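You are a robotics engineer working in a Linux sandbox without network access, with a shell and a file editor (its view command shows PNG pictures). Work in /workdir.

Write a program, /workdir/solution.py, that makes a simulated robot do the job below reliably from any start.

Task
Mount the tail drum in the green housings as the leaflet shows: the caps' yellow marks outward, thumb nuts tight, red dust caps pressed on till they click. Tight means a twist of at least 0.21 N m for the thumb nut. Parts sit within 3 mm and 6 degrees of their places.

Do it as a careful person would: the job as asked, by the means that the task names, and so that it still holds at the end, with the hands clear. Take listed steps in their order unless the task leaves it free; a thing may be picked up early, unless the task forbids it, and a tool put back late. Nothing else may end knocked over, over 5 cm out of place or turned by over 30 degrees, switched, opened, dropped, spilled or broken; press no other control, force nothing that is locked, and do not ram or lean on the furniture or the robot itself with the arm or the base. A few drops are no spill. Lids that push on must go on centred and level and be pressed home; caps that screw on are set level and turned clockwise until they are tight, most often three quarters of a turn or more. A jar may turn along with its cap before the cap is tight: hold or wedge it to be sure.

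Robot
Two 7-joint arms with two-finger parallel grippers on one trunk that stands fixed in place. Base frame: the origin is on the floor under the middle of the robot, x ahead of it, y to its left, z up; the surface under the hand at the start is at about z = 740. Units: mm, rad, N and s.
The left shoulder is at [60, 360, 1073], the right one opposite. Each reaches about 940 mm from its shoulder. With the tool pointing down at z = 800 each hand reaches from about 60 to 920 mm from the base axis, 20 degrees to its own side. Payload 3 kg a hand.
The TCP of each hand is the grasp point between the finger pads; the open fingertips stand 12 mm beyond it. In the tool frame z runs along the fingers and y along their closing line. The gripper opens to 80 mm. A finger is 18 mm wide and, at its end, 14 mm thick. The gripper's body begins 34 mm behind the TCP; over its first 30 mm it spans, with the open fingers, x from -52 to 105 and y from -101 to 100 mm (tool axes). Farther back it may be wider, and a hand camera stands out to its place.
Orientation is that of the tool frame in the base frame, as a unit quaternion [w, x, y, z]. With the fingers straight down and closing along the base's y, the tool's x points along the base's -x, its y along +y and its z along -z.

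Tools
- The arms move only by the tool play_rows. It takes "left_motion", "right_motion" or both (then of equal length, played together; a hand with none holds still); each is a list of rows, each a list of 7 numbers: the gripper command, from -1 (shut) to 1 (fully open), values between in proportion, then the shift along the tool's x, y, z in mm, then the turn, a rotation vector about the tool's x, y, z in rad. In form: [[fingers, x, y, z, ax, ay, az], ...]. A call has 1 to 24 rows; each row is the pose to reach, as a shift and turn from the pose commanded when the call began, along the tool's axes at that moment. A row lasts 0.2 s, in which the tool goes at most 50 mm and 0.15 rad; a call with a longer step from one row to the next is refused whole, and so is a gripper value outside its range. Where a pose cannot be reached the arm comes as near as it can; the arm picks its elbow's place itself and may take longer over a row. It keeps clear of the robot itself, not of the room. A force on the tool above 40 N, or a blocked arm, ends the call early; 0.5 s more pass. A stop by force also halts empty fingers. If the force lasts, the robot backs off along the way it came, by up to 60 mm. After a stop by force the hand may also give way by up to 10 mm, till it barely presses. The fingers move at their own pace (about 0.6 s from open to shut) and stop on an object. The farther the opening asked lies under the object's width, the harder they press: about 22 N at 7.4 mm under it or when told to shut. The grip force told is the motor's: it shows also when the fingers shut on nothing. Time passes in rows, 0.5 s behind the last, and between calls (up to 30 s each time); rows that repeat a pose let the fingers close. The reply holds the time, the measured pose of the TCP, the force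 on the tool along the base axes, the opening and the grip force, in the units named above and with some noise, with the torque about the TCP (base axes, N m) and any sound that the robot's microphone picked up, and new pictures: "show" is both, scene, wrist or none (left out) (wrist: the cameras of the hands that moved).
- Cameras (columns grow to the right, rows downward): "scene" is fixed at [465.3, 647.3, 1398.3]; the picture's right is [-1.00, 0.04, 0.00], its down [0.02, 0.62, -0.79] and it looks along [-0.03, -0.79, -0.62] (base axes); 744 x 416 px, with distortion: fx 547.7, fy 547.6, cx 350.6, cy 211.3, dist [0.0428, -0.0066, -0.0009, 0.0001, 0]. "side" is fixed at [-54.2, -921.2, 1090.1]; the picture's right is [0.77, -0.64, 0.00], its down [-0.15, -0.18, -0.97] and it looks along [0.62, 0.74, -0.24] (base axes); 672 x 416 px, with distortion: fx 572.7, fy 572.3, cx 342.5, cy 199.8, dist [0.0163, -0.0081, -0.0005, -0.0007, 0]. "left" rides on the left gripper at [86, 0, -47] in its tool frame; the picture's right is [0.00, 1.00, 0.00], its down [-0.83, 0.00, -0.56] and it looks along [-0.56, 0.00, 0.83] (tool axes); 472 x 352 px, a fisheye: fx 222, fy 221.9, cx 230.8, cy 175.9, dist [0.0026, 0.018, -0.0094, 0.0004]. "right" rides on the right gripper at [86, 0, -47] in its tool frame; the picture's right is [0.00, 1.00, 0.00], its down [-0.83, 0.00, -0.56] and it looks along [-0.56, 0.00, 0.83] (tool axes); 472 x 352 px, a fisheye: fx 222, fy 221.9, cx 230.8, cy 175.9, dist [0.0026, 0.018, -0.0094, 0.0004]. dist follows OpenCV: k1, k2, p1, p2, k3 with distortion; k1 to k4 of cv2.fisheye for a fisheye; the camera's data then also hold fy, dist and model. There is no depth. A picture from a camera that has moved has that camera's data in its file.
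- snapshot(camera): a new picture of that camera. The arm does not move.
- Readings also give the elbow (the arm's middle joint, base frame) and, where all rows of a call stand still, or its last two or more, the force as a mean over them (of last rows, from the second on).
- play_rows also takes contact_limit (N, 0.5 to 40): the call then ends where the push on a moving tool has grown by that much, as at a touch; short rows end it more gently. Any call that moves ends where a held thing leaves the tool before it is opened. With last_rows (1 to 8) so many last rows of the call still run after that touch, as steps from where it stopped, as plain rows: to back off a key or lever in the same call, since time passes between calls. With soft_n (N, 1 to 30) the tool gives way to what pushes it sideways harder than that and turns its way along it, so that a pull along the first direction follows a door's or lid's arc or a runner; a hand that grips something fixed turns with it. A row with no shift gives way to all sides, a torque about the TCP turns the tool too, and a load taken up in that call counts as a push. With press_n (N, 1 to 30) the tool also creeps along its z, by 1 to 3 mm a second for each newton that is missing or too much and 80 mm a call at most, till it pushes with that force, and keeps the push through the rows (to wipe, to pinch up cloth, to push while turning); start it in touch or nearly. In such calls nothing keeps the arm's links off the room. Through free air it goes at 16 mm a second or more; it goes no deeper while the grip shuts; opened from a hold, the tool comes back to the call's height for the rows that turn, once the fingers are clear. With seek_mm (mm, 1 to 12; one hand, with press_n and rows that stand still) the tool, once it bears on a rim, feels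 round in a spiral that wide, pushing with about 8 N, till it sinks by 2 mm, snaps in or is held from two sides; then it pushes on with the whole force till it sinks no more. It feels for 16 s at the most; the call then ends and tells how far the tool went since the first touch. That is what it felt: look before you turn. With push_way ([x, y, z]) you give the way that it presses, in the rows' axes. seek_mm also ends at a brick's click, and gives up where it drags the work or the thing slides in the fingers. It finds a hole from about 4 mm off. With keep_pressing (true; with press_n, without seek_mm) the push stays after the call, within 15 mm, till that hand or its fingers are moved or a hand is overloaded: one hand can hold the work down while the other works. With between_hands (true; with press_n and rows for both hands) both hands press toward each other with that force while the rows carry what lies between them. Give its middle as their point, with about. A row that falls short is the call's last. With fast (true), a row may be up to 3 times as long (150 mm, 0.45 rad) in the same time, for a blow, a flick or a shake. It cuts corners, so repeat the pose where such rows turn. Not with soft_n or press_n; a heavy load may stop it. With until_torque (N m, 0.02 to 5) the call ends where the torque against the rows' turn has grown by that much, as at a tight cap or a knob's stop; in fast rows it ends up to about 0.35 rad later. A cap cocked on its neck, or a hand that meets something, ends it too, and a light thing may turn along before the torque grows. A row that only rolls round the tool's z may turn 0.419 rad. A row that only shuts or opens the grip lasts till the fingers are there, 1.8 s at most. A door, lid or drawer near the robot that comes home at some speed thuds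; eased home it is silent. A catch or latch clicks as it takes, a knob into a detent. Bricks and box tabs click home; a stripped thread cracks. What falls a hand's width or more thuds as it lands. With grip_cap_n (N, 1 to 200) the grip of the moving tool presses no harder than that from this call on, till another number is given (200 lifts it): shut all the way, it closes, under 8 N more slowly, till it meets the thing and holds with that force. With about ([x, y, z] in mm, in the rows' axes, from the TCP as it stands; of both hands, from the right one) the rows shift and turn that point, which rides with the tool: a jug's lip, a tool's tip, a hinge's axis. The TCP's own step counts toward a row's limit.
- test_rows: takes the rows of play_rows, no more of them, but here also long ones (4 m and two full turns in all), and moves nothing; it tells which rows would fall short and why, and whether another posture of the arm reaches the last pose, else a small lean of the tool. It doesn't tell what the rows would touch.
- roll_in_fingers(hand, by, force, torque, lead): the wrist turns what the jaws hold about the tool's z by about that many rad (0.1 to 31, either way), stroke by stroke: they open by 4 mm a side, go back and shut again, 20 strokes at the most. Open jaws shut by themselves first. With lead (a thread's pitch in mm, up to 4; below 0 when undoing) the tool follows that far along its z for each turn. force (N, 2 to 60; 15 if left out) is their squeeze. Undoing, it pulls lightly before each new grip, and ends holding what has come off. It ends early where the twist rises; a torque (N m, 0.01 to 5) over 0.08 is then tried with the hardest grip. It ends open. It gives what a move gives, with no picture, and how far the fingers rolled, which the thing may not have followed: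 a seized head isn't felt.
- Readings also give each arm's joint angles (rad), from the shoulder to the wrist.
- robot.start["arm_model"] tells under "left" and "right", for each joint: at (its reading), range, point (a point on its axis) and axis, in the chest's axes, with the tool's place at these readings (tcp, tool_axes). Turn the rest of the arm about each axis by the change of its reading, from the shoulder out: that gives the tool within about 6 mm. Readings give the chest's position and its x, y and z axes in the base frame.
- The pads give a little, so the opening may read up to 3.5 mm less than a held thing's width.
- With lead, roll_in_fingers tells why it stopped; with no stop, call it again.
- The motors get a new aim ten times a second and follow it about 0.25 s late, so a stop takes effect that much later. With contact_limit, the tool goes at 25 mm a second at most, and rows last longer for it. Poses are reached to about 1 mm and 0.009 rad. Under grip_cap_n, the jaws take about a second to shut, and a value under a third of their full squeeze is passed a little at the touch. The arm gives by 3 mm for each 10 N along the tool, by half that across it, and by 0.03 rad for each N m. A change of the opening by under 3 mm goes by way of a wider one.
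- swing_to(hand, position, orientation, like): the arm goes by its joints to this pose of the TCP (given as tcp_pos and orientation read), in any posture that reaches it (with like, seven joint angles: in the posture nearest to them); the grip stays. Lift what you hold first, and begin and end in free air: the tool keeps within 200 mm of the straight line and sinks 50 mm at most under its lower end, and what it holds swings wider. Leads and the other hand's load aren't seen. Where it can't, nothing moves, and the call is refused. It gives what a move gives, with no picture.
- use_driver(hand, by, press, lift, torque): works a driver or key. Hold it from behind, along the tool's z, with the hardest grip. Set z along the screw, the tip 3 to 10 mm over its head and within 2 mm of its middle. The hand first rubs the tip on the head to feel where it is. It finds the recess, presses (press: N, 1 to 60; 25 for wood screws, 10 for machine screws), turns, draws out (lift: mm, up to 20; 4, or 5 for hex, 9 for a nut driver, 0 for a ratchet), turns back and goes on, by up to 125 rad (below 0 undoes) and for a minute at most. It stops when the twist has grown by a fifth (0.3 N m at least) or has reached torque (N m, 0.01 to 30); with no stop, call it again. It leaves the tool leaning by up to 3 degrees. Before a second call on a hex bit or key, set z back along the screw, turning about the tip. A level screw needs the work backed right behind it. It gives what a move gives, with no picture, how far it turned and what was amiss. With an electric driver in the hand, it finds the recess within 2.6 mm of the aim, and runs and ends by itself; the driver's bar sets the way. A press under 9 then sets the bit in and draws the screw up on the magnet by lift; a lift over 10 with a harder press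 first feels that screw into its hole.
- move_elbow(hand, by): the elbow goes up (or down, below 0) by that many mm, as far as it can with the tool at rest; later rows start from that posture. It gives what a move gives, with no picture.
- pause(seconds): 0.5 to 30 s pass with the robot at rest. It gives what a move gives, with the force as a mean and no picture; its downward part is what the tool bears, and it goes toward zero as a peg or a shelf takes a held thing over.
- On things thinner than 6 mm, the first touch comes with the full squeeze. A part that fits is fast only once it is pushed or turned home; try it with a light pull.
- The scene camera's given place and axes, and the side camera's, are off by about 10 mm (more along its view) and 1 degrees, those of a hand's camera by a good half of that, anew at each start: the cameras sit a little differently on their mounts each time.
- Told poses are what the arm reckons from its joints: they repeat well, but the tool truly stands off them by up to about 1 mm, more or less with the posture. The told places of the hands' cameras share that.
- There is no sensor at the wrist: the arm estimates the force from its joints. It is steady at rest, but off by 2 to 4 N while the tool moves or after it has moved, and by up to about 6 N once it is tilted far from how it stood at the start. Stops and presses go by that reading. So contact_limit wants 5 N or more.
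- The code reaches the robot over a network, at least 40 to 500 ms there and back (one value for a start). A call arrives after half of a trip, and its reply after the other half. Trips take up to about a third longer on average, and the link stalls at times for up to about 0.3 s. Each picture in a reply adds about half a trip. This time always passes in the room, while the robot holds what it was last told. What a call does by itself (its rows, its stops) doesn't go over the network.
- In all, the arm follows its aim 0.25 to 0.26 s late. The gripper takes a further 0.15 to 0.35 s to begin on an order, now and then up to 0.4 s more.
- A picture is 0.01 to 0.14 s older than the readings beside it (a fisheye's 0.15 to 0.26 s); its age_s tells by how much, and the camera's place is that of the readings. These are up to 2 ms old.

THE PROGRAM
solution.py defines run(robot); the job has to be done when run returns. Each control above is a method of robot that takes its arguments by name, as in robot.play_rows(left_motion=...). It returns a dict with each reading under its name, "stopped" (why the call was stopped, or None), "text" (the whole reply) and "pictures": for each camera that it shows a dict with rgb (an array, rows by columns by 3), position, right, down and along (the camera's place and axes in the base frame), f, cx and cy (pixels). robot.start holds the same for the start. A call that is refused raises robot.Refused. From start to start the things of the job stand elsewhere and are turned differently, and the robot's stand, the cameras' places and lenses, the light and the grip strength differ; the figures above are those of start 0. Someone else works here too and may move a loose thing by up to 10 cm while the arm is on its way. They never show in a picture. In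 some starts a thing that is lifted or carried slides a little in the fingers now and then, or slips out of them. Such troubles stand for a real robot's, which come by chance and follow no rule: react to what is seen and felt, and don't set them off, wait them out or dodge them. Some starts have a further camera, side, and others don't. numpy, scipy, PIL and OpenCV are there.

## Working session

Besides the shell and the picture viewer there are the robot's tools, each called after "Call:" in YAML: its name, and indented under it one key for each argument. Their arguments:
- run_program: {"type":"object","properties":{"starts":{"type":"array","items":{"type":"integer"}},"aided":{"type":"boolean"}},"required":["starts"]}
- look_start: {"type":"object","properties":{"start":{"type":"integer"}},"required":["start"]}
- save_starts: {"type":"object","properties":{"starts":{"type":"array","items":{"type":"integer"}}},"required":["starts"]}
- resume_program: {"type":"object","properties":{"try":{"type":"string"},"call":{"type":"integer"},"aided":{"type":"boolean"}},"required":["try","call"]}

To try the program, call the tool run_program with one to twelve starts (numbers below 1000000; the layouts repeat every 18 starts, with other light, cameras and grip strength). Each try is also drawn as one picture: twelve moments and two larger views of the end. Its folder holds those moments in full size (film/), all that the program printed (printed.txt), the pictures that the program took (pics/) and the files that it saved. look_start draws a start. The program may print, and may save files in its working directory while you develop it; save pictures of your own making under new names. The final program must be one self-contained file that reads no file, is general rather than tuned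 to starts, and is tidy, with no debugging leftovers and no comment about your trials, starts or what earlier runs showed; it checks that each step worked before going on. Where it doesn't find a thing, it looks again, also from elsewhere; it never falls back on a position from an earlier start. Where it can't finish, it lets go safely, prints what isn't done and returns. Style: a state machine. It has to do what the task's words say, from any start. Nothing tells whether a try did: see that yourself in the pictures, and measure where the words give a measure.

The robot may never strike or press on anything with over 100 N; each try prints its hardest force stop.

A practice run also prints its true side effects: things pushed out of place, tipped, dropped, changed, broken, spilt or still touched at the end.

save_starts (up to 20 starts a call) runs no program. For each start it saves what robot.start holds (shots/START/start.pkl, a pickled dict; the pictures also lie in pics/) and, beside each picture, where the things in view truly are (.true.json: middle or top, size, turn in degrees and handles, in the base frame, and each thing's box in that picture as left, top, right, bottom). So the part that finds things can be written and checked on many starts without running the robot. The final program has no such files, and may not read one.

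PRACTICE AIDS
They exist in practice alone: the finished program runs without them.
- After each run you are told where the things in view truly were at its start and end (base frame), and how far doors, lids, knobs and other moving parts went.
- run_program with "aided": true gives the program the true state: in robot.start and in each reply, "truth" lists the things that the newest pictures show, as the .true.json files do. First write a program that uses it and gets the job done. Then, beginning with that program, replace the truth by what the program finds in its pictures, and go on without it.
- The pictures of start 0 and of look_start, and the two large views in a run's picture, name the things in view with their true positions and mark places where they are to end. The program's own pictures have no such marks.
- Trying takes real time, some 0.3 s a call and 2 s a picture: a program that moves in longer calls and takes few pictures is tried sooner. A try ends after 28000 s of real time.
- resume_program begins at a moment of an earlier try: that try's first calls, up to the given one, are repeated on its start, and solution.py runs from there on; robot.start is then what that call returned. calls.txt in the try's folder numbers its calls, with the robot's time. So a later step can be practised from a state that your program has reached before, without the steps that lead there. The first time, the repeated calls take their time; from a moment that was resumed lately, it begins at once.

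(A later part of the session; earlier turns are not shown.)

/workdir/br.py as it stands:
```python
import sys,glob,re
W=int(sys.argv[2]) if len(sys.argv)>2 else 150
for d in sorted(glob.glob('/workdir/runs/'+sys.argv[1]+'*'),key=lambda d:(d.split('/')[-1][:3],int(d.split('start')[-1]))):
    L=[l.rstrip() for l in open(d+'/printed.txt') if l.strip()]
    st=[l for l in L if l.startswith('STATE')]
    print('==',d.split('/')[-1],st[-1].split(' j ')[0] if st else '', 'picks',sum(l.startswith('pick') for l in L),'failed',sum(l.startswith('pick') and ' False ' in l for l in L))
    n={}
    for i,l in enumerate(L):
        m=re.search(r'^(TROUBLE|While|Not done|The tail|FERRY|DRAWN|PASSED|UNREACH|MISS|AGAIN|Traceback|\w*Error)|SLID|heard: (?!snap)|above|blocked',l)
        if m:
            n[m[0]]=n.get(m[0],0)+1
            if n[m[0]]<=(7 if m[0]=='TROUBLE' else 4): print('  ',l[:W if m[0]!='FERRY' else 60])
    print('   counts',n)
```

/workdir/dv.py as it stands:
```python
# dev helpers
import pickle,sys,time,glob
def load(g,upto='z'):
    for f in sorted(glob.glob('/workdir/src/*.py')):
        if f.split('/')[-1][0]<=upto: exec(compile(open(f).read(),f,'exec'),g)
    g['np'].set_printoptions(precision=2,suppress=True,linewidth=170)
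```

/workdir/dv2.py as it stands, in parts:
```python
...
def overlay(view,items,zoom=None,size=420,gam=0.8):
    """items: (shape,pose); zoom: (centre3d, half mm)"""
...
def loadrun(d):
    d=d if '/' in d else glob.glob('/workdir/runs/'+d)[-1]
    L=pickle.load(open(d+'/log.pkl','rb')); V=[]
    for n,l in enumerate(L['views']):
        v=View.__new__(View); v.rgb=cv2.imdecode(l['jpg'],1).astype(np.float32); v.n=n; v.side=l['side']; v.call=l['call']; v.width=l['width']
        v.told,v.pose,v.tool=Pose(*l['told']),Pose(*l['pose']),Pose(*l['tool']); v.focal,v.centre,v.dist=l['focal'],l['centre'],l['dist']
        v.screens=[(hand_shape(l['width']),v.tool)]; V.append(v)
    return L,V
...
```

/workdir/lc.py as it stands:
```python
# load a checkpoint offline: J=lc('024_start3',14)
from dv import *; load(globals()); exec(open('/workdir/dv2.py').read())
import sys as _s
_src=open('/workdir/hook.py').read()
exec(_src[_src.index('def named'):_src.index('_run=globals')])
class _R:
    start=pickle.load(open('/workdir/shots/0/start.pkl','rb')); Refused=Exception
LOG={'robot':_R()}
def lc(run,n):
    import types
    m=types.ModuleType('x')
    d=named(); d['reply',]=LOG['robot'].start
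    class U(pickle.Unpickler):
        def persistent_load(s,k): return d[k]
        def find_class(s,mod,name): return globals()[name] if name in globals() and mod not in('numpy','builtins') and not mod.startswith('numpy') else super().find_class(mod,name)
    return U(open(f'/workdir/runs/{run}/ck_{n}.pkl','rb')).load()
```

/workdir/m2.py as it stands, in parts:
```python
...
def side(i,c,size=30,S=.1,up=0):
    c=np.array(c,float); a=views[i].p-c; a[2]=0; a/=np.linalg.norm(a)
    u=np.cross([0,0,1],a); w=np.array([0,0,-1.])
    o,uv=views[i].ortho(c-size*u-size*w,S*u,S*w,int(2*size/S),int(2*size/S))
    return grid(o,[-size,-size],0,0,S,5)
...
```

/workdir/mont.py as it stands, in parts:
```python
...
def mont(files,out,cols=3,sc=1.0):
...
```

Call:
run_program:
  starts: [64,65,66,67,68,69,70,71,72,73,74,75]
  aided: true

```text
start 64: the program ran to its end; ended at 1790 s after 676 calls; force stops 0; side effects: none; picture: runs/052_start64/film.png
truly, at the start (base frame, mm): tail drum middle [411.0, 145.0, 786.0], turned -94.0 degrees; drum shaft middle [400.0, -15.0, 768.0], turned -94.0 degrees; brass spacer middle [372.0, 322.0, 753.0], turned 134.0 degrees; ball bearing middle [506.0, 360.0, 760.0], turned 104.0 degrees; end disc middle [400.0, 226.0, 780.0], turned -99.0 degrees; housing cap middle [608.0, 303.0, 763.0], turned 157.0 degrees; brass spacer middle [519.0, -358.0, 753.0], turned 7.0 degrees; ball bearing middle [494.0, -164.0, 760.0], turned -59.0 degrees; end disc middle [354.0, -294.0, 780.0], turned -92.0 degrees; housing cap middle [427.0, -366.0, 763.0], turned 95.0 degrees; dust cap middle [532.0, 236.0, 748.0], turned 140.0 degrees; thumb nut middle [347.0, 335.0, 747.0], turned -154.0 degrees; thumb nut middle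 [675.0, 186.0, 747.0], turned 138.0 degrees; dust cap middle [328.0, -39.0, 748.0], turned 122.0 degrees; thumb nut middle [604.0, -305.0, 747.0], turned 158.0 degrees; thumb nut middle [662.0, 5.0, 747.0], turned 102.0 degrees
truly, at the end (base frame, mm): tail drum middle [558.0, 22.0, 783.0], turned -91.0 degrees; drum shaft middle [558.0, 21.0, 783.0], turned 89.0 degrees; brass spacer middle [559.0, 73.0, 783.0], turned -91.0 degrees; ball bearing middle [559.0, 92.0, 784.0], turned -91.0 degrees; end disc middle [559.0, 104.0, 783.0], turned -91.0 degrees; housing cap middle [559.0, 97.0, 807.0], turned 89.0 degrees; brass spacer middle [557.0, -29.0, 783.0], turned 90.0 degrees; ball bearing middle [557.0, -51.0, 784.0], turned 89.0 degrees; end disc middle [557.0, -63.0, 783.0], turned -91.0 degrees; housing cap middle [557.0, -55.0, 807.0], turned -91.0 degrees; dust cap middle [559.0, 97.0, 828.0], turned 109.0 degrees; thumb nut middle [511.0, -55.0, 813.0], turned 135.0 degrees; thumb nut middle [513.0, 97.0, 813.0], turned 22.0 degrees; dust cap middle [557.0, -55.0, 828.0], turned 121.0 degrees; thumb nut middle [605.0, 96.0, 813.0], turned 177.0 degrees; thumb nut middle [603.0, -56.0, 813.0], turned 167.0 degrees

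start 65: the program ran to its end; ended at 687 s after 359 calls; force stops 0; side effects: none; picture: runs/052_start65/film.png
truly, at the start (base frame, mm): tail drum middle [411.0, 219.0, 768.0], turned -100.0 degrees; drum shaft middle [343.0, -162.0, 768.0], turned -87.0 degrees; brass spacer middle [602.0, 221.0, 753.0], turned -24.0 degrees; ball bearing middle [593.0, 129.0, 760.0], turned -105.0 degrees; end disc middle [353.0, 74.0, 780.0], turned -91.0 degrees; housing cap middle [487.0, 75.0, 763.0], turned 102.0 degrees; brass spacer middle [375.0, -301.0, 753.0], turned 37.0 degrees; ball bearing middle [285.0, -482.0, 760.0], turned 66.0 degrees; end disc middle [355.0, -442.0, 780.0], turned -92.0 degrees; housing cap middle [477.0, -403.0, 763.0], turned 166.0 degrees; dust cap middle [371.0, 228.0, 748.0], turned 84.0 degrees; thumb nut middle [350.0, 232.0, 747.0], turned -30.0 degrees; thumb nut middle [522.0, 225.0, 747.0], turned -144.0 degrees; dust cap middle [454.0, -271.0, 748.0], turned 44.0 degrees; thumb nut middle [627.0, -110.0, 747.0], turned -108.0 degrees; thumb nut middle [289.0, -327.0, 747.0], turned -131.0 degrees
truly, at the end (base frame, mm): tail drum middle [510.0, -129.0, 783.0], turned -90.0 degrees; drum shaft middle [510.0, -130.0, 783.0], turned 90.0 degrees; brass spacer middle [510.0, -79.0, 783.0], turned -90.0 degrees; ball bearing middle [510.0, -201.0, 784.0], turned 90.0 degrees; end disc middle [510.0, -47.0, 784.0], turned -90.0 degrees; housing cap middle [488.0, 11.0, 756.0], turned -147.0 degrees; brass spacer middle [510.0, -180.0, 783.0], turned -90.0 degrees; ball bearing middle [510.0, -59.0, 784.0], turned -90.0 degrees; end disc middle [510.0, -213.0, 784.0], turned -90.0 degrees; housing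 cap middle [510.0, -55.0, 807.0], turned 90.0 degrees; dust cap middle [371.0, 228.0, 748.0], turned 84.0 degrees; thumb nut middle [350.0, 232.0, 747.0], turned -30.0 degrees; thumb nut middle [522.0, 225.0, 747.0], turned -144.0 degrees; dust cap middle [454.0, -271.0, 748.0], turned 44.0 degrees; thumb nut middle [627.0, -110.0, 747.0], turned -108.0 degrees; thumb nut middle [289.0, -327.0, 747.0], turned -131.0 degrees

start 66: the program ran to its end; ended at 2014 s after 738 calls; force stops 1, the hardest at 40 N; side effects: none; picture: runs/052_start66/film.png
truly, at the start (base frame, mm): tail drum middle [494.0, 183.0, 768.0], turned 123.0 degrees; drum shaft middle [338.0, -97.0, 768.0], turned -92.0 degrees; brass spacer middle [344.0, 341.0, 753.0], turned -25.0 degrees; ball bearing middle [484.0, 296.0, 760.0], turned -81.0 degrees; end disc middle [360.0, 195.0, 780.0], turned -90.0 degrees; housing cap middle [421.0, 289.0, 763.0], turned 180.0 degrees; brass spacer middle [631.0, -50.0, 753.0], turned -68.0 degrees; ball bearing middle [531.0, -404.0, 760.0], turned -4.0 degrees; end disc middle [341.0, -335.0, 780.0], turned -95.0 degrees; housing cap middle [498.0, -238.0, 763.0], turned -27.0 degrees; dust cap middle [450.0, 112.0, 748.0], turned 75.0 degrees; thumb nut middle [574.0, 202.0, 747.0], turned -38.0 degrees; thumb nut middle [283.0, 180.0, 747.0], turned -19.0 degrees; dust cap middle [416.0, -202.0, 748.0], turned 159.0 degrees; thumb nut middle [264.0, -171.0, 747.0], turned 179.0 degrees; thumb nut middle [650.0, -286.0, 747.0], turned -134.0 degrees
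truly, at the end (base frame, mm): tail drum middle [508.0, -28.0, 783.0], turned 90.0 degrees; drum shaft middle [508.0, -28.0, 783.0], turned 90.0 degrees; brass spacer middle [507.0, -79.0, 783.0], turned 90.0 degrees; ball bearing middle [508.0, 42.0, 784.0], turned -90.0 degrees; end disc middle [508.0, 54.0, 783.0], turned -90.0 degrees; housing cap middle [508.0, 47.0, 807.0], turned 90.0 degrees; brass spacer middle [508.0, 23.0, 783.0], turned -90.0 degrees; ball bearing middle [508.0, -100.0, 784.0], turned -90.0 degrees; end disc middle [508.0, -112.0, 783.0], turned -90.0 degrees; housing cap middle [508.0, -104.0, 807.0], turned -90.0 degrees; dust cap middle [508.0, -104.0, 828.0], turned 66.0 degrees; thumb nut middle [462.0, 47.0, 813.0], turned -93.0 degrees; thumb nut middle [553.0, -105.0, 813.0], turned -57.0 degrees; dust cap middle [508.0, 47.0, 828.0], turned 145.0 degrees; thumb nut middle [554.0, 47.0, 813.0], turned -175.0 degrees; thumb nut middle [461.0, -105.0, 813.0], turned -168.0 degrees

start 67: the program ran to its end; ended at 482 s after 276 calls; force stops 0; side effects: none; picture: runs/052_start67/film.png
truly, at the start (base frame, mm): tail drum middle [461.0, 111.0, 786.0], turned -85.0 degrees; drum shaft middle [474.0, -48.0, 768.0], turned -85.0 degrees; brass spacer middle [665.0, 331.0, 753.0], turned -43.0 degrees; ball bearing middle [452.0, 381.0, 760.0], turned -17.0 degrees; end disc middle [463.0, 243.0, 780.0], turned -101.0 degrees; housing cap middle [640.0, 206.0, 763.0], turned 89.0 degrees; brass spacer middle [390.0, -82.0, 753.0], turned 1.0 degrees; ball bearing middle [585.0, -313.0, 760.0], turned 102.0 degrees; end disc middle [485.0, -352.0, 780.0], turned -66.0 degrees; housing cap middle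 [604.0, -171.0, 763.0], turned -20.0 degrees; dust cap middle [593.0, 379.0, 748.0], turned -32.0 degrees; thumb nut middle [783.0, 247.0, 747.0], turned 48.0 degrees; thumb nut middle [724.0, 96.0, 747.0], turned 142.0 degrees; dust cap middle [467.0, -194.0, 748.0], turned -54.0 degrees; thumb nut middle [602.0, -266.0, 747.0], turned 1.0 degrees; thumb nut middle [674.0, -200.0, 747.0], turned 176.0 degrees
truly, at the end (base frame, mm): tail drum middle [768.0, 317.0, 768.0], turned -60.0 degrees; drum shaft middle [764.0, 324.0, 767.0], turned 120.0 degrees; brass spacer middle [514.0, -222.0, 753.0], turned -120.0 degrees; ball bearing middle [399.0, -204.0, 760.0], turned 30.0 degrees; end disc middle [463.0, 243.0, 780.0], turned -101.0 degrees; housing cap middle [640.0, 206.0, 763.0], turned 89.0 degrees; brass spacer middle [390.0, -82.0, 753.0], turned 1.0 degrees; ball bearing middle [585.0, -313.0, 760.0], turned 102.0 degrees; end disc middle [485.0, -352.0, 780.0], turned -66.0 degrees; housing cap middle [604.0, -171.0, 763.0], turned -20.0 degrees; dust cap middle [593.0, 379.0, 748.0], turned -32.0 degrees; thumb nut middle [783.0, 247.0, 747.0], turned 48.0 degrees; thumb nut middle [724.0, 96.0, 747.0], turned 142.0 degrees; dust cap middle [467.0, -194.0, 748.0], turned -54.0 degrees; thumb nut middle [602.0, -266.0, 747.0], turned 1.0 degrees; thumb nut middle [674.0, -200.0, 747.0], turned 176.0 degrees

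start 68: the program ran to its end; ended at 1781 s after 669 calls; force stops 0; side effects: none; picture: runs/052_start68/film.png
truly, at the start (base frame, mm): tail drum middle [367.0, 45.0, 786.0], turned -84.0 degrees; drum shaft middle [383.0, -114.0, 768.0], turned -84.0 degrees; brass spacer middle [548.0, 262.0, 753.0], turned -178.0 degrees; ball bearing middle [413.0, 237.0, 760.0], turned -28.0 degrees; end disc middle [348.0, 139.0, 780.0], turned -91.0 degrees; housing cap middle [528.0, 141.0, 763.0], turned -109.0 degrees; brass spacer middle [536.0, -454.0, 753.0], turned -149.0 degrees; ball bearing middle [287.0, -36.0, 760.0], turned 111.0 degrees; end disc middle [350.0, -349.0, 780.0], turned -100.0 degrees; housing cap middle [500.0, -318.0, 763.0], turned 68.0 degrees; dust cap middle [611.0, 56.0, 748.0], turned 16.0 degrees; thumb nut middle [291.0, 65.0, 747.0], turned 154.0 degrees; thumb nut middle [329.0, 303.0, 747.0], turned -129.0 degrees; dust cap middle [272.0, -78.0, 748.0], turned -107.0 degrees; thumb nut middle [337.0, -418.0, 747.0], turned -61.0 degrees; thumb nut middle [281.0, -254.0, 747.0], turned -18.0 degrees
truly, at the end (base frame, mm): tail drum middle [509.0, -79.0, 783.0], turned -90.0 degrees; drum shaft middle [509.0, -79.0, 783.0], turned 90.0 degrees; brass spacer middle [509.0, -28.0, 783.0], turned 90.0 degrees; ball bearing middle [509.0, -151.0, 784.0], turned 90.0 degrees; end disc middle [509.0, 4.0, 783.0], turned -90.0 degrees; housing cap middle [509.0, -3.0, 807.0], turned 90.0 degrees; brass spacer middle [509.0, -130.0, 783.0], turned 90.0 degrees; ball bearing middle [509.0, -8.0, 784.0], turned -90.0 degrees; end disc middle [509.0, -162.0, 783.0], turned -90.0 degrees; housing cap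 middle [509.0, -155.0, 807.0], turned -90.0 degrees; dust cap middle [509.0, -155.0, 828.0], turned 104.0 degrees; thumb nut middle [463.0, -3.0, 813.0], turned 159.0 degrees; thumb nut middle [463.0, -155.0, 813.0], turned 173.0 degrees; dust cap middle [509.0, -3.0, 828.0], turned -92.0 degrees; thumb nut middle [555.0, -155.0, 813.0], turned 124.0 degrees; thumb nut middle [555.0, -3.0, 813.0], turned -12.0 degrees

start 69: the program ran to its end; ended at 1757 s after 684 calls; force stops 0; side effects: none; picture: runs/052_start69/film.png
truly, at the start (base frame, mm): tail drum middle [551.0, 322.0, 768.0], turned -71.0 degrees; drum shaft middle [337.0, -3.0, 768.0], turned -78.0 degrees; brass spacer middle [283.0, 304.0, 753.0], turned 82.0 degrees; ball bearing middle [481.0, 291.0, 760.0], turned -146.0 degrees; end disc middle [372.0, 253.0, 780.0], turned -93.0 degrees; housing cap middle [574.0, 232.0, 763.0], turned -83.0 degrees; brass spacer middle [459.0, -297.0, 753.0], turned 52.0 degrees; ball bearing middle [462.0, -173.0, 760.0], turned -174.0 degrees; end disc middle [351.0, -256.0, 780.0], turned -71.0 degrees; housing cap middle [622.0, -238.0, 763.0], turned 111.0 degrees; dust cap middle [535.0, 430.0, 748.0], turned -71.0 degrees; thumb nut middle [339.0, 467.0, 747.0], turned -176.0 degrees; thumb nut middle [445.0, 265.0, 747.0], turned -63.0 degrees; dust cap middle [410.0, -38.0, 748.0], turned -43.0 degrees; thumb nut middle [510.0, -102.0, 747.0], turned 137.0 degrees; thumb nut middle [614.0, -146.0, 747.0], turned 95.0 degrees
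truly, at the end (base frame, mm): tail drum middle [508.0, 71.0, 783.0], turned -90.0 degrees; drum shaft middle [508.0, 71.0, 783.0], turned 90.0 degrees; brass spacer middle [508.0, 20.0, 783.0], turned -89.0 degrees; ball bearing middle [508.0, 141.0, 784.0], turned 90.0 degrees; end disc middle [508.0, 153.0, 784.0], turned -90.0 degrees; housing cap middle [508.0, -6.0, 807.0], turned -90.0 degrees; brass spacer middle [508.0, 122.0, 783.0], turned -90.0 degrees; ball bearing middle [508.0, -1.0, 784.0], turned 90.0 degrees; end disc middle [509.0, -13.0, 783.0], turned -90.0 degrees; housing cap middle [508.0, 146.0, 807.0], turned 90.0 degrees; dust cap middle [508.0, 146.0, 828.0], turned -130.0 degrees; thumb nut middle [555.0, -6.0, 813.0], turned 100.0 degrees; thumb nut middle [462.0, 146.0, 813.0], turned -115.0 degrees; dust cap middle [508.0, -6.0, 828.0], turned -13.0 degrees; thumb nut middle [463.0, -6.0, 813.0], turned 127.0 degrees; thumb nut middle [554.0, 146.0, 813.0], turned 76.0 degrees

start 70: the program ran to its end; ended at 723 s after 389 calls; force stops 0; side effects: none; picture: runs/052_start70/film.png
truly, at the start (base frame, mm): tail drum middle [380.0, 129.0, 786.0], turned -91.0 degrees; drum shaft middle [377.0, -31.0, 768.0], turned -91.0 degrees; brass spacer middle [343.0, 376.0, 753.0], turned -45.0 degrees; ball bearing middle [522.0, 284.0, 760.0], turned -151.0 degrees; end disc middle [430.0, 277.0, 780.0], turned -79.0 degrees; housing cap middle [577.0, 374.0, 763.0], turned 46.0 degrees; brass spacer middle [542.0, -345.0, 753.0], turned -28.0 degrees; ball bearing middle [366.0, -181.0, 760.0], turned 12.0 degrees; end disc middle [521.0, -265.0, 780.0], turned -66.0 degrees; housing cap middle [680.0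, -302.0, 763.0], turned 81.0 degrees; dust cap middle [467.0, -10.0, 748.0], turned -7.0 degrees; thumb nut middle [667.0, 144.0, 747.0], turned -64.0 degrees; thumb nut middle [565.0, 178.0, 747.0], turned -21.0 degrees; dust cap middle [708.0, 70.0, 748.0], turned 132.0 degrees; thumb nut middle [417.0, -344.0, 747.0], turned 91.0 degrees; thumb nut middle [721.0, -223.0, 747.0], turned -65.0 degrees
truly, at the end (base frame, mm): tail drum middle [563.0, 51.0, 783.0], turned -89.0 degrees; drum shaft middle [563.0, 50.0, 783.0], turned 91.0 degrees; brass spacer middle [562.0, 102.0, 783.0], turned 90.0 degrees; ball bearing middle [562.0, 122.0, 784.0], turned 91.0 degrees; end disc middle [562.0, 135.0, 784.0], turned -89.0 degrees; housing cap middle [577.0, 374.0, 763.0], turned 46.0 degrees; brass spacer middle [564.0, 0.0, 783.0], turned -89.0 degrees; ball bearing middle [564.0, -20.0, 784.0], turned -89.0 degrees; end disc middle [564.0, -33.0, 784.0], turned -89.0 degrees; housing cap middle [680.0, -302.0, 763.0], turned 81.0 degrees; dust cap middle [467.0, -10.0, 748.0], turned -7.0 degrees; thumb nut middle [667.0, 144.0, 747.0], turned -64.0 degrees; thumb nut middle [565.0, 180.0, 747.0], turned -21.0 degrees; dust cap middle [708.0, 70.0, 748.0], turned 132.0 degrees; thumb nut middle [417.0, -344.0, 747.0], turned 91.0 degrees; thumb nut middle [721.0, -223.0, 747.0], turned -65.0 degrees

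start 71: the program ran to its end; ended at 1744 s after 629 calls; force stops 0; side effects: none; picture: runs/052_start71/film.png
truly, at the start (base frame, mm): tail drum middle [530.0, 129.0, 786.0], turned -92.0 degrees; drum shaft middle [525.0, -31.0, 768.0], turned -92.0 degrees; brass spacer middle [567.0, 249.0, 753.0], turned 178.0 degrees; ball bearing middle [438.0, 133.0, 760.0], turned 55.0 degrees; end disc middle [499.0, 212.0, 780.0], turned -95.0 degrees; housing cap middle [760.0, 329.0, 763.0], turned -40.0 degrees; brass spacer middle [654.0, -154.0, 753.0], turned -35.0 degrees; ball bearing middle [469.0, -258.0, 760.0], turned 175.0 degrees; end disc middle [498.0, -343.0, 780.0], turned -96.0 degrees; housing cap middle [843.0, -293.0, 763.0], turned -69.0 degrees; dust cap middle [600.0, 382.0, 748.0], turned -75.0 degrees; thumb nut middle [609.0, 329.0, 747.0], turned 98.0 degrees; thumb nut middle [424.0, 254.0, 747.0], turned -149.0 degrees; dust cap middle [517.0, -192.0, 748.0], turned -31.0 degrees; thumb nut middle [600.0, -170.0, 747.0], turned 14.0 degrees; thumb nut middle [653.0, -292.0, 747.0], turned 132.0 degrees
truly, at the end (base frame, mm): tail drum middle [658.0, 20.0, 783.0], turned -89.0 degrees; drum shaft middle [658.0, 20.0, 783.0], turned 91.0 degrees; ball bearing middle [657.0, 91.0, 784.0], turned -89.0 degrees; end disc middle [658.0, 103.0, 784.0], turned -89.0 degrees; housing cap middle [657.0, 96.0, 807.0], turned 91.0 degrees; brass spacer middle [659.0, -31.0, 783.0], turned 90.0 degrees; ball bearing middle [659.0, -52.0, 784.0], turned 91.0 degrees; end disc middle [659.0, -64.0, 784.0], turned -89.0 degrees; housing cap middle [659.0, -57.0, 807.0], turned -89.0 degrees; dust cap middle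 [657.0, 96.0, 828.0], turned -120.0 degrees; thumb nut middle [703.0, 96.0, 813.0], turned 27.0 degrees; thumb nut middle [611.0, 95.0, 813.0], turned 151.0 degrees; dust cap middle [659.0, -57.0, 828.0], turned -1.0 degrees; thumb nut middle [613.0, -57.0, 813.0], turned 12.0 degrees; thumb nut middle [705.0, -56.0, 813.0], turned 146.0 degrees; steel roller middle [502.0, -495.0, 775.0], turned 0.0 degrees

start 72: the program ran to its end; ended at 611 s after 312 calls; force stops 0; side effects: none; picture: runs/052_start72/film.png
truly, at the start (base frame, mm): tail drum middle [415.0, -58.0, 786.0], turned -93.0 degrees; drum shaft middle [407.0, -218.0, 768.0], turned -93.0 degrees; brass spacer middle [476.0, 193.0, 753.0], turned -19.0 degrees; ball bearing middle [320.0, -119.0, 760.0], turned 147.0 degrees; end disc middle [396.0, 107.0, 780.0], turned -85.0 degrees; housing cap middle [602.0, 171.0, 763.0], turned 97.0 degrees; brass spacer middle [603.0, -478.0, 753.0], turned 124.0 degrees; ball bearing middle [497.0, -475.0, 760.0], turned -78.0 degrees; end disc middle [383.0, -445.0, 780.0], turned -77.0 degrees; housing cap middle [699.0, -443.0, 763.0], turned 166.0 degrees; dust cap middle [326.0, 173.0, 748.0], turned 107.0 degrees; thumb nut middle [426.0, 36.0, 747.0], turned -176.0 degrees; thumb nut middle [588.0, 34.0, 747.0], turned -27.0 degrees; dust cap middle [669.0, -208.0, 748.0], turned -77.0 degrees; thumb nut middle [556.0, -302.0, 747.0], turned -168.0 degrees; thumb nut middle [490.0, -380.0, 747.0], turned 74.0 degrees
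truly, at the end (base frame, mm): tail drum middle [560.0, -129.0, 783.0], turned -90.0 degrees; drum shaft middle [560.0, -130.0, 783.0], turned 90.0 degrees; brass spacer middle [560.0, -79.0, 783.0], turned 90.0 degrees; ball bearing middle [560.0, -59.0, 784.0], turned -90.0 degrees; end disc middle [560.0, -46.0, 784.0], turned -90.0 degrees; housing cap middle [560.0, -54.0, 807.0], turned 90.0 degrees; brass spacer middle [560.0, -180.0, 783.0], turned 90.0 degrees; ball bearing middle [560.0, -201.0, 784.0], turned -90.0 degrees; end disc middle [560.0, -213.0, 784.0], turned -90.0 degrees; housing cap middle [749.0, -456.0, 756.0], turned -21.0 degrees; dust cap middle [326.0, 173.0, 748.0], turned 107.0 degrees; thumb nut middle [426.0, 36.0, 747.0], turned -176.0 degrees; thumb nut middle [588.0, 34.0, 747.0], turned -27.0 degrees; dust cap middle [669.0, -208.0, 748.0], turned -77.0 degrees; thumb nut middle [556.0, -302.0, 747.0], turned -168.0 degrees; thumb nut middle [490.0, -380.0, 747.0], turned 74.0 degrees

start 73: the program ran to its end; ended at 1838 s after 635 calls; force stops 0; side effects: none; picture: runs/052_start73/film.png
truly, at the start (base frame, mm): tail drum middle [658.0, 234.0, 768.0], turned 162.0 degrees; drum shaft middle [594.0, -57.0, 768.0], turned -90.0 degrees; brass spacer middle [773.0, 347.0, 753.0], turned 60.0 degrees; ball bearing middle [473.0, 292.0, 760.0], turned -3.0 degrees; end disc middle [535.0, 189.0, 780.0], turned -95.0 degrees; housing cap middle [782.0, 156.0, 763.0], turned -109.0 degrees; brass spacer middle [665.0, -437.0, 753.0], turned 65.0 degrees; ball bearing middle [715.0, -344.0, 760.0], turned 125.0 degrees; end disc middle [559.0, -285.0, 780.0], turned -98.0 degrees; housing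 cap middle [695.0, -239.0, 763.0], turned 120.0 degrees; dust cap middle [695.0, 297.0, 748.0], turned 168.0 degrees; thumb nut middle [735.0, 279.0, 747.0], turned 10.0 degrees; thumb nut middle [674.0, 349.0, 747.0], turned -84.0 degrees; dust cap middle [516.0, -410.0, 748.0], turned -166.0 degrees; thumb nut middle [828.0, -405.0, 747.0], turned -97.0 degrees; thumb nut middle [774.0, -347.0, 747.0], turned -57.0 degrees
truly, at the end (base frame, mm): tail drum middle [708.0, -30.0, 783.0], turned 90.0 degrees; drum shaft middle [708.0, -30.0, 783.0], turned 90.0 degrees; brass spacer middle [708.0, 21.0, 783.0], turned -91.0 degrees; ball bearing middle [708.0, -101.0, 784.0], turned 90.0 degrees; end disc middle [709.0, 53.0, 783.0], turned -90.0 degrees; housing cap middle [709.0, 45.0, 807.0], turned 90.0 degrees; brass spacer middle [708.0, -81.0, 783.0], turned 90.0 degrees; ball bearing middle [709.0, 42.0, 784.0], turned -90.0 degrees; end disc middle [707.0, -113.0, 783.0], turned -90.0 degrees; housing cap middle [708.0, -105.0, 807.0], turned -90.0 degrees; dust cap middle [709.0, 45.0, 828.0], turned 123.0 degrees; thumb nut middle [755.0, 45.0, 813.0], turned -55.0 degrees; thumb nut middle [663.0, 46.0, 813.0], turned -146.0 degrees; dust cap middle [708.0, -105.0, 828.0], turned -47.0 degrees; thumb nut middle [754.0, -107.0, 813.0], turned -42.0 degrees; thumb nut middle [662.0, -106.0, 813.0], turned -35.0 degrees

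start 74: the program ran to its end; ended at 2069 s after 700 calls; force stops 0; side effects: none; picture: runs/052_start74/film.png
truly, at the start (base frame, mm): tail drum middle [602.0, 426.0, 768.0], turned -94.0 degrees; drum shaft middle [452.0, -20.0, 768.0], turned -90.0 degrees; brass spacer middle [362.0, 352.0, 753.0], turned 110.0 degrees; ball bearing middle [375.0, 90.0, 760.0], turned -135.0 degrees; end disc middle [404.0, 238.0, 780.0], turned -91.0 degrees; housing cap middle [675.0, 283.0, 763.0], turned 173.0 degrees; brass spacer middle [469.0, -327.0, 753.0], turned -144.0 degrees; ball bearing middle [367.0, 42.0, 760.0], turned 73.0 degrees; end disc middle [470.0, -250.0, 780.0], turned -83.0 degrees; housing cap middle [741.0, -218.0, 763.0], turned -38.0 degrees; dust cap middle [581.0, 214.0, 748.0], turned -158.0 degrees; thumb nut middle [716.0, 156.0, 747.0], turned 6.0 degrees; thumb nut middle [713.0, -12.0, 747.0], turned -70.0 degrees; dust cap middle [655.0, -197.0, 748.0], turned 109.0 degrees; thumb nut middle [566.0, -263.0, 747.0], turned -34.0 degrees; thumb nut middle [383.0, -283.0, 747.0], turned -109.0 degrees
truly, at the end (base frame, mm): tail drum middle [609.0, 70.0, 783.0], turned -90.0 degrees; drum shaft middle [609.0, 69.0, 783.0], turned 90.0 degrees; brass spacer middle [609.0, 19.0, 783.0], turned -89.0 degrees; ball bearing middle [609.0, -2.0, 784.0], turned 90.0 degrees; end disc middle [608.0, 153.0, 784.0], turned -90.0 degrees; housing cap middle [609.0, 146.0, 807.0], turned 90.0 degrees; brass spacer middle [609.0, 121.0, 783.0], turned -90.0 degrees; ball bearing middle [609.0, 141.0, 784.0], turned -90.0 degrees; end disc middle [609.0, -14.0, 784.0], turned -90.0 degrees; housing cap middle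 [609.0, -6.0, 807.0], turned -89.0 degrees; dust cap middle [609.0, -6.0, 828.0], turned -145.0 degrees; thumb nut middle [563.0, -7.0, 813.0], turned -51.0 degrees; thumb nut middle [655.0, -7.0, 813.0], turned -35.0 degrees; dust cap middle [609.0, 146.0, 828.0], turned 140.0 degrees; thumb nut middle [655.0, 145.0, 813.0], turned -27.0 degrees; thumb nut middle [563.0, 145.0, 813.0], turned -103.0 degrees

start 75: the program ran to its end; ended at 1823 s after 704 calls; force stops 0; side effects: none; picture: runs/052_start75/film.png
truly, at the start (base frame, mm): tail drum middle [558.0, 420.0, 768.0], turned 172.0 degrees; drum shaft middle [319.0, 9.0, 768.0], turned -82.0 degrees; brass spacer middle [622.0, 292.0, 753.0], turned -84.0 degrees; ball bearing middle [471.0, 337.0, 751.0], turned 1.0 degrees; end disc middle [439.0, 263.0, 780.0], turned -89.0 degrees; housing cap middle [514.0, 299.0, 763.0], turned 176.0 degrees; brass spacer middle [733.0, -204.0, 753.0], turned 4.0 degrees; ball bearing middle [419.0, -167.0, 760.0], turned 65.0 degrees; end disc middle [330.0, -279.0, 780.0], turned -100.0 degrees; housing cap middle [538.0, -214.0, 763.0], turned -17.0 degrees; dust cap middle [460.0, 215.0, 748.0], turned 176.0 degrees; thumb nut middle [337.0, 273.0, 747.0], turned 2.0 degrees; thumb nut middle [641.0, 162.0, 747.0], turned 24.0 degrees; dust cap middle [754.0, -196.0, 748.0], turned -139.0 degrees; thumb nut middle [440.0, -236.0, 747.0], turned -2.0 degrees; thumb nut middle [640.0, 49.0, 747.0], turned -61.0 degrees
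truly, at the end (base frame, mm): tail drum middle [509.0, 70.0, 783.0], turned 90.0 degrees; drum shaft middle [509.0, 70.0, 783.0], turned 90.0 degrees; brass spacer middle [508.0, 20.0, 783.0], turned 90.0 degrees; end disc middle [509.0, 153.0, 783.0], turned -90.0 degrees; housing cap middle [509.0, 146.0, 807.0], turned 90.0 degrees; brass spacer middle [509.0, 121.0, 783.0], turned 89.0 degrees; ball bearing middle [509.0, 141.0, 784.0], turned -90.0 degrees; end disc middle [508.0, -13.0, 783.0], turned -90.0 degrees; housing cap middle [508.0, -6.0, 807.0], turned -90.0 degrees; dust cap middle [508.0, -6.0, 828.0], turned 177.0 degrees; thumb nut middle [555.0, 146.0, 813.0], turned -99.0 degrees; thumb nut middle [462.0, -6.0, 813.0], turned -58.0 degrees; dust cap middle [509.0, 146.0, 828.0], turned -123.0 degrees; thumb nut middle [463.0, 146.0, 813.0], turned 7.0 degrees; thumb nut middle [554.0, -6.0, 813.0], turned -144.0 degrees; steel roller middle [352.0, -445.0, 775.0], turned 0.0 degrees
```

```bash
cd /workdir; python br.py 052 150 | grep -v "FERRY put\|counts"
```

```text
== 052_start64 STATE FINISH t1782 call 669 picks 22 failed 2
   AGAIN spacer [ 624.4  -223.21  752.68] -> (array([ 631.18, -223.72,  752.97]), array([-0., -1., -0.]), 0.59)
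   AGAIN nut [ 444.33 -223.72  747.68] -> (array([ 445.1 , -223.31,  747.44]), array([-0., -0.,  1.]), 0.63)
   The tail drum is mounted.
== 052_start65 STATE FINISH t681 call 353 picks 14 failed 1
      [129 t263] play_rows stopped in row 11 (right hand): the held thing left the tool ['heard: thud']
   TROUBLE While putting on the spacers and bearings: the bearing slipped out of the fingers. t265 call 130 views 64
   AGAIN bearing [ 640.36 -358.46  759.89] -> (array([ 640.52, -358.56,  760.03]), array([0.87, 0.5 , 0.  ]), 0.49)
      hold v86 bearing SLID [-0.26  0.    4.63] firm [ 0.15 -0.    2.83] free [0.38 0.01 2.64] ax [ 0.   -0.    0.09] 0.73
   TROUBLE While fitting the caps: the cap slipped out of the fingers. t487 call 266 views 111
   AGAIN cap [488.46  21.39 740.06] -> None
   TROUBLE While fitting the caps: a cap is not where it was. t547 call 295 views 127
   AGAIN cap [488.02  16.63 740.03] -> None
   TROUBLE While fitting the caps: a cap is not where it was. t583 call 310 views 138
   AGAIN cap [487.79  17.52 740.08] -> None
   TROUBLE While fitting the caps: a cap is not where it was. t614 call 324 views 149
   TROUBLE While fitting the caps: a cap is not where it was. t647 call 338 views 160
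   TROUBLE While fitting the caps: a cap is not where it was. t681 call 353 views 171
   Not done: fitting the caps; fitting and tightening the thumb nuts; pressing on the dust caps; the last look at the work.
== 052_start66 STATE FINISH t2008 call 731 picks 30 failed 8
   AGAIN spacer [ 407.64 -154.12  753.93] -> (array([ 415.35, -155.18,  753.01]), array([-0.,  1.,  0.]), 0.49)
   AGAIN spacer [ 598.28 -214.58  753.22] -> (array([ 602.33, -216.61,  752.95]), array([-0.5 , -0.86, -0.  ]), 0.51)
      hold v73 spacer SLID [0.35 0.   1.59] firm [ 0.19 -0.01  1.36] free [ 0.79 -0.05  0.95] ax [-0.   -0.01  0.3 ] 0.64
      [222 t456] play_rows stopped in row 12 (right hand): the held thing left the tool ['heard: thud']
   TROUBLE While putting on the spacers and bearings: the bearing slipped out of the fingers. t458 call 223 views 92
   AGAIN bearing [ 542.79 -294.74  759.96] -> (array([ 543.3 , -295.01,  760.09]), array([ 0.99, -0.11, -0.  ]), 0.45)
      hold v179 dust cap SLID [3.49 0.   6.35] firm [0.13 0.49 2.08] free [0.6  0.62 1.8 ] ax [-1.01  0.    0.42] 0.67
   AGAIN dust cap [ 428.8  -249.64  748.43] -> (array([ 429.21, -249.26,  747.93]), array([ 0., -0.,  1.]), 0.48)
   The tail drum is mounted.
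== 052_start67 STATE FINISH t462 call 264 picks 4 failed 0
   TROUBLE While putting on the spacers and bearings: the shaft's end is not seen where it should be. t217 call 111 views 54
   TROUBLE While putting on the spacers and bearings: the shaft's end is not seen where it should be. t279 call 149 views 70
   TROUBLE While putting on the spacers and bearings: the shaft's end is not seen where it should be. t341 call 188 views 86
   TROUBLE While putting on the spacers and bearings: the shaft's end is not seen where it should be. t401 call 226 views 102
   TROUBLE While putting on the spacers and bearings: the shaft's end is not seen where it should be. t462 call 264 views 118
   Not done: putting on the spacers and bearings; setting the drum into the housings; fitting the end discs; fitting the caps; fitting and tightening the
== 052_start68 STATE FINISH t1774 call 662 picks 22 failed 4
      hold v101 cap SLID [ 0.42 -0.   27.47] firm [-0.74  0.7   5.71] free [-0.74  0.7   5.75] ax [0.36 0.01 0.  ] 0.62
   UNREACHABLE right [ 338. -418.  756.] (row 12: joint 4 at its end ; short by 59.0 mm and 0.0 rad; another posture of the arm reaches the last pose)
   UNREACHABLE right [ 338. -418.  756.] (row 12: joint 4 at its end ; short by 55.0 mm and 0.0 rad; another posture of the arm reaches the last pose)
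   The tail drum is mounted.
== 052_start69 STATE FINISH t1752 call 677 picks 24 failed 4
   AGAIN spacer [ 562.83 -174.53  753.66] -> (array([ 563.35, -170.02,  753.01]), array([-1.,  0.,  0.]), 0.59)
   AGAIN bearing [ 515.54 -222.71  760.65] -> (array([ 519.19, -226.32,  759.9 ]), array([-0.52, -0.86,  0.  ]), 0.5)
   AGAIN cap [574.23 230.96 739.92] -> (array([642.81, 226.28, 740.  ]), array([-0.,  0.,  1.]), 0.63)
      hold v151 nut SLID [ 0.92 -0.    8.39] firm [0.11 0.3  2.74] free [0.9  0.49 2.2 ] ax [-0.32 -0.    0.  ] 0.75
   AGAIN dust cap [ 560.96 -175.13  748.22] -> (array([ 561.43, -176.74,  748.42]), array([0., 0., 1.]), 0.64)
   The tail drum is mounted.
== 052_start70 STATE FINISH t716 call 382 picks 11 failed 0
   MISS spacer 1
   TROUBLE While fitting the end discs: the disc slipped out of the fingers. t476 call 253 views 106
   TROUBLE While fitting the end discs: the right bearing does not go in against its lip. t535 call 287 views 118
   TROUBLE While fitting the end discs: the right bearing does not go in against its lip. t595 call 319 views 130
   TROUBLE While fitting the end discs: the right bearing does not go in against its lip. t656 call 351 views 142
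   TROUBLE While fitting the end discs: the right bearing does not go in against its lip. t716 call 382 views 154
   Not done: fitting the end discs; fitting the caps; fitting and tightening the thumb nuts; pressing on the dust caps; the last look at the work.
== 052_start71 STATE FINISH t1737 call 622 picks 18 failed 0
   The tail drum is mounted.
== 052_start72 STATE FINISH t606 call 308 picks 11 failed 0
      hold v31 drum SLID [-0.71 -0.    5.7 ] firm [-0.1   0.59  1.62] free [-0.1   0.6   1.62] ax [-0.    0.    0.19] 0.69
   TROUBLE While fitting the caps: the cap slipped out of the fingers. t480 call 259 views 104
   AGAIN cap [ 743.33 -455.42  740.03] -> None
   TROUBLE While fitting the caps: a cap is not where it was. t512 call 271 views 115
   AGAIN cap [ 742.94 -453.76  740.07] -> None
   TROUBLE While fitting the caps: a cap is not where it was. t544 call 283 views 126
   AGAIN cap [ 744.45 -452.05  740.01] -> None
   TROUBLE While fitting the caps: a cap is not where it was. t574 call 295 views 137
   AGAIN cap [ 745.49 -452.19  739.99] -> None
   TROUBLE While fitting the caps: a cap is not where it was. t606 call 308 views 148
   Not done: fitting the caps; fitting and tightening the thumb nuts; pressing on the dust caps; the last look at the work.
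== 052_start73 STATE FINISH t1831 call 628 picks 18 failed 0
   The tail drum is mounted.
== 052_start74 STATE FINISH t2061 call 693 picks 27 failed 6
   AGAIN spacer [ 471.4  -326.81  752.94] -> (array([ 410.58, -346.79,  752.99]), array([-0.97, -0.23, -0.  ]), 0.55)
   AGAIN spacer [ 386.96 -173.44  753.17] -> (array([ 387.34, -166.09,  752.98]), array([-1., -0.,  0.]), 0.64)
   AGAIN nut [387.29 185.24 747.14] -> (array([388.44, 186.02, 747.07]), array([ 0.01, -0.01,  1.  ]), 0.68)
   AGAIN nut [ 541.94 -173.38  747.84] -> (array([ 542.51, -173.48,  747.43]), array([-0., -0.,  1.]), 0.67)
   The tail drum is mounted.
== 052_start75 STATE FINISH t1817 call 697 picks 27 failed 6
      hold v34 bearing SLID [-0.65  0.    7.56] firm [ 0.13 -0.02  6.79] free [2.73 0.2  5.  ] ax [-10.42  -0.     0.93] 0.77
   AGAIN drum [558.61 420.4  768.1 ] -> (array([621.61, 401.9 , 768.07]), array([-0.97,  0.23, -0.  ]), 0.73)
   TROUBLE While taking up the drum: the drum slipped out of the fingers. t160 call 81 views 40
   AGAIN drum [626.74 423.91 768.11] -> (array([627.3 , 424.16, 768.3 ]), array([-0.97,  0.23, -0.  ]), 0.63)
      hold v95 bearing SLID [0.25 0.   7.52] firm [ 0.01 -0.28  5.85] free [ 0.04 -0.29  5.82] ax [0.6 0.  0. ] 0.60
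   AGAIN nut [ 467.03 -162.15  748.26] -> (array([ 466.08, -163.92,  747.41]), array([-0., -0.,  1.]), 0.69)
   AGAIN dust cap [ 761.51 -195.97  747.89] -> (array([ 760.27, -197.19,  748.13]), array([ 0., -0.,  1.]), 0.64)
   The tail drum is mounted.
```

```bash
cd /workdir; for s in 65 70 72; do echo == $s; grep -m1 "TROUBLE While fitting" -B7 -A1 runs/052_start$s/printed.txt | cut -c1-420; done; echo; grep -m1 "TROUBLE" -B12 -A1 runs/052_start67/printed.txt | cut -c1-200; grep -n "limit at 40" -B5 -A2 runs/052_start66/printed.txt | cut -c1-160
```

```text
== 65
   lowered disc 5.7
STATE CHECK t465 call 254 j [[-0.1, -0.6, -0.2], [-0.4, 0.2, 0.7]]
   base v108 [ 511.25 -129.85  784.97] 0.28 0.76 1
   find v108 right disc [ 0.45  0.04 -1.23] 0.88
STATE CAPS t466 call 255 j [[-0.1, -0.6, -0.2], [-0.3, 0.2, 0.6]]
pick left cap cost 0.6 True [487.83  74.69 739.61] moved [ 0.11  0.85 -0.31] merit 0.65 w 32.0 [-1.29  0.   28.2 ] t483
   [265 t485] play_rows stopped in row 8 (left hand): the held thing left the tool []
TROUBLE While fitting the caps: the cap slipped out of the fingers. t487 call 266 views 111
   truth drum(510,-129,783|-90,176) shaft(510,-130,783|90,174) spacer(510,-78,783|-90,164) bearing(510,-201,784|90,170) disc(510,-47,784|-90,3) cap(488,11,756|-147,90) spacer(510,-180,783|-89,172) bearing(510,-59,784|-90,174) disc(510,-213,784|-90,7) cap(477,-403,763|166,0) cap(371,228,748|84,0) nut(350,232,747|-30,0) nut(522,225,747|-144,0) cap(454,-271,748|44,0) nut(627,-110,747|-108,0) nut(289,-327,747|-131,0)
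== 70
   find v101 left disc [ 0.26  0.8  -0.06] 0.89
STATE DISCS t445 call 235 j [[0.2, 0.4, 0.3], [-0.1, -0.6, -0.2]]
   base v102 [558.97  22.44 783.89] 0.70 0.69 1
   pushed short 1.8
   base v103 [559.25  22.16 783.91] 0.59 0.64 2
   find v103 right bearing [ 0.16 -0.58  0.05] 0.66
pick right disc cost 0.1 True [ 521.38 -263.48  779.68] moved [-0.3  -0.27 -0.11] merit 0.76 w 7.2 [ 0.54 -0.   26.65] t471
TROUBLE While fitting the end discs: the disc slipped out of the fingers. t476 call 253 views 106
   truth drum(560,21,783|-90,4) shaft(560,20,783|90,174) spacer(560,72,783|90,171) bearing(560,91,784|90,170) disc(560,104,784|-90,1) cap(577,374,763|46,0) spacer(560,-30,783|-90,150) bearing(560,-51,784|-90,167) disc(560,-66,793|-91,20) cap(680,-302,763|81,0) cap(467,-10,748|-7,0) nut(667,144,747|-64,0) nut(565,178,747|-21,0) cap(708,70,748|132,0) nut(417,-344,747|91,0) nut(721,-223,747|-65,0)
== 72
   lowered cap -0.4
STATE CHECK t459 call 247 j [[0.5, 0.6, 0.2], [-0.1, -0.6, -0.2]]
   base v101 [ 559.19 -129.54  784.62] -0.26 0.61 1
   find v101 left cap [ 0.59 -0.21 -0.81] 0.72
STATE CAPS t460 call 248 j [[0.5, 0.6, 0.2], [-0.1, -0.6, -0.2]]
pick right cap cost 0.1 True [ 701.09 -441.75  739.74] moved [-0.26 -0.35 -0.22] merit 0.65 w 31.9 [ 0.72  0.   29.4 ] t476
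   [258 t478] play_rows stopped in row 9 (right hand): the held thing left the tool []
TROUBLE While fitting the caps: the cap slipped out of the fingers. t480 call 259 views 104
   truth drum(560,-129,783|-90,4) shaft(560,-130,783|90,155) spacer(560,-79,783|90,173) bearing(560,-59,784|-90,175) disc(560,-46,784|-90,1) cap(560,-54,807|90,0) spacer(560,-180,783|90,167) bearing(560,-201,784|-90,177) disc(560,-213,784|-90,1) cap(749,-456,756|-21,90) cap(326,173,748|107,0) nut(426,36,747|-176,0) nut(588,34,747|-27,0) cap(669,-208,748|-77,0) nut(556,-302,747|-168,0) nut(490,-380,747|74,0)

   SWING left [510.2  -0.3 984.6] [-0.234, 0.358, 0.618, 2.309, 1.785, 1.22, -1.105]
STATE SHAFT t134 call 60 j [[-0.2, 0.4, 0.6], [-0.1, -0.6, -0.1]]
pick right shaft cost 1.3 True [473.34 -46.3  767.89] moved [-0.67  0.86 -0.08] merit 0.51 w 15.5 [ 1.7 -0.   6.5] t148
   hold v38 shaft  [ 1.7 -0.   6.5] firm [0.06 0.67 0.19] free [0.07 0.71 0.26] ax [ 0.    0.02 -0.07] 0.60
   hold v39 shaft  [ 1.7 -0.   6.5] firm [ 0.2   0.79 -0.01] free [ 0.28  0.82 -0.11] ax [-0.    0.02  0.17] 0.67
   aim mismatch [1.89 1.7  0.77]
STATE RINGS t173 call 79 j [[-0.2, 0.4, 0.6], [-0.1, 0.1, 0.3]]
   near v43 None shaft -8.0
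   near v45 None shaft -8.0
   near v48 None shaft -8.0
   near v50 None shaft -8.0
   near v53 None shaft -8.0
TROUBLE While putting on the spacers and bearings: the shaft's end is not seen where it should be. t217 call 111 views 54
   truth drum(511,-1,986|0,100) shaft(503,-1,985|180,105) spacer(514,-222,753|-120,20) bearing(399,-204,760|30,9) disc(463,243,780|-101,0) cap(640,206,763|89,0) spacer(390,-82,753|1,0) bearing(585,-31
172-   [380 t891] roll_in_fingers the twist at the wrist rose to the torque asked for ['fingers rolled: 2.164', 'strokes: 3']
173-   find v143 left near nut None 0.29
174-   find v143 left near nut [-0.27  0.5   0.33] 0.76
175-   find v143 left near nut [-0.39  0.47  0.18] 0.76
176-   base v144 [509.96 -29.57 785.45] 0.05 0.67 1
177:   [389 t906] play_rows stopped in row 3 (left hand): the force on the tool passed its limit at 40 N (the readings are from after the stop) []
178-STATE NUTS t972 call 426 j [[0.0, 0.3, 0.6], [-0.2, -0.6, -0.1]]
179-pick left nut cost 0.0 True [ 264.16 -170.54  747.79] moved [0.44 1.16 0.06] merit 0.76 w 26.9 [ 0.58 -0.    7.49] t987
```

```bash
cd /workdir; cat > q.py <<'E'
exec(open('/workdir/lc.py').read())
L,V=loadrun('052_start67')
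print([(v.n,v.side[0],v.call) for v in V[36:56]])
L2,V2=loadrun('052_start65'); L3,V3=loadrun('052_start72')
ims=[overlay(V[i],[],None,400) for i in (40,44,53)]+[overlay(V2[i],[],None,400) for i in (124,125,126)]+[overlay(V3[i],[],None,400) for i in (112,113,114)]
mont(ims,'/workdir/v/a.png',3)
E
python q.py
```

```text
[(36, 'r', 65), (37, 'l', 72), (38, 'r', 73), (39, 'r', 74), (40, 'r', 76), (41, 'l', 80), (42, 'r', 82), (43, 'l', 85), (44, 'r', 87), (45, 'l', 90), (46, 'l', 93), (47, 'r', 95), (48, 'l', 98), (49, 'r', 100), (50, 'l', 103), (51, 'l', 106), (52, 'r', 108), (53, 'l', 111), (54, 'r', 115), (55, 'r', 116)]
```

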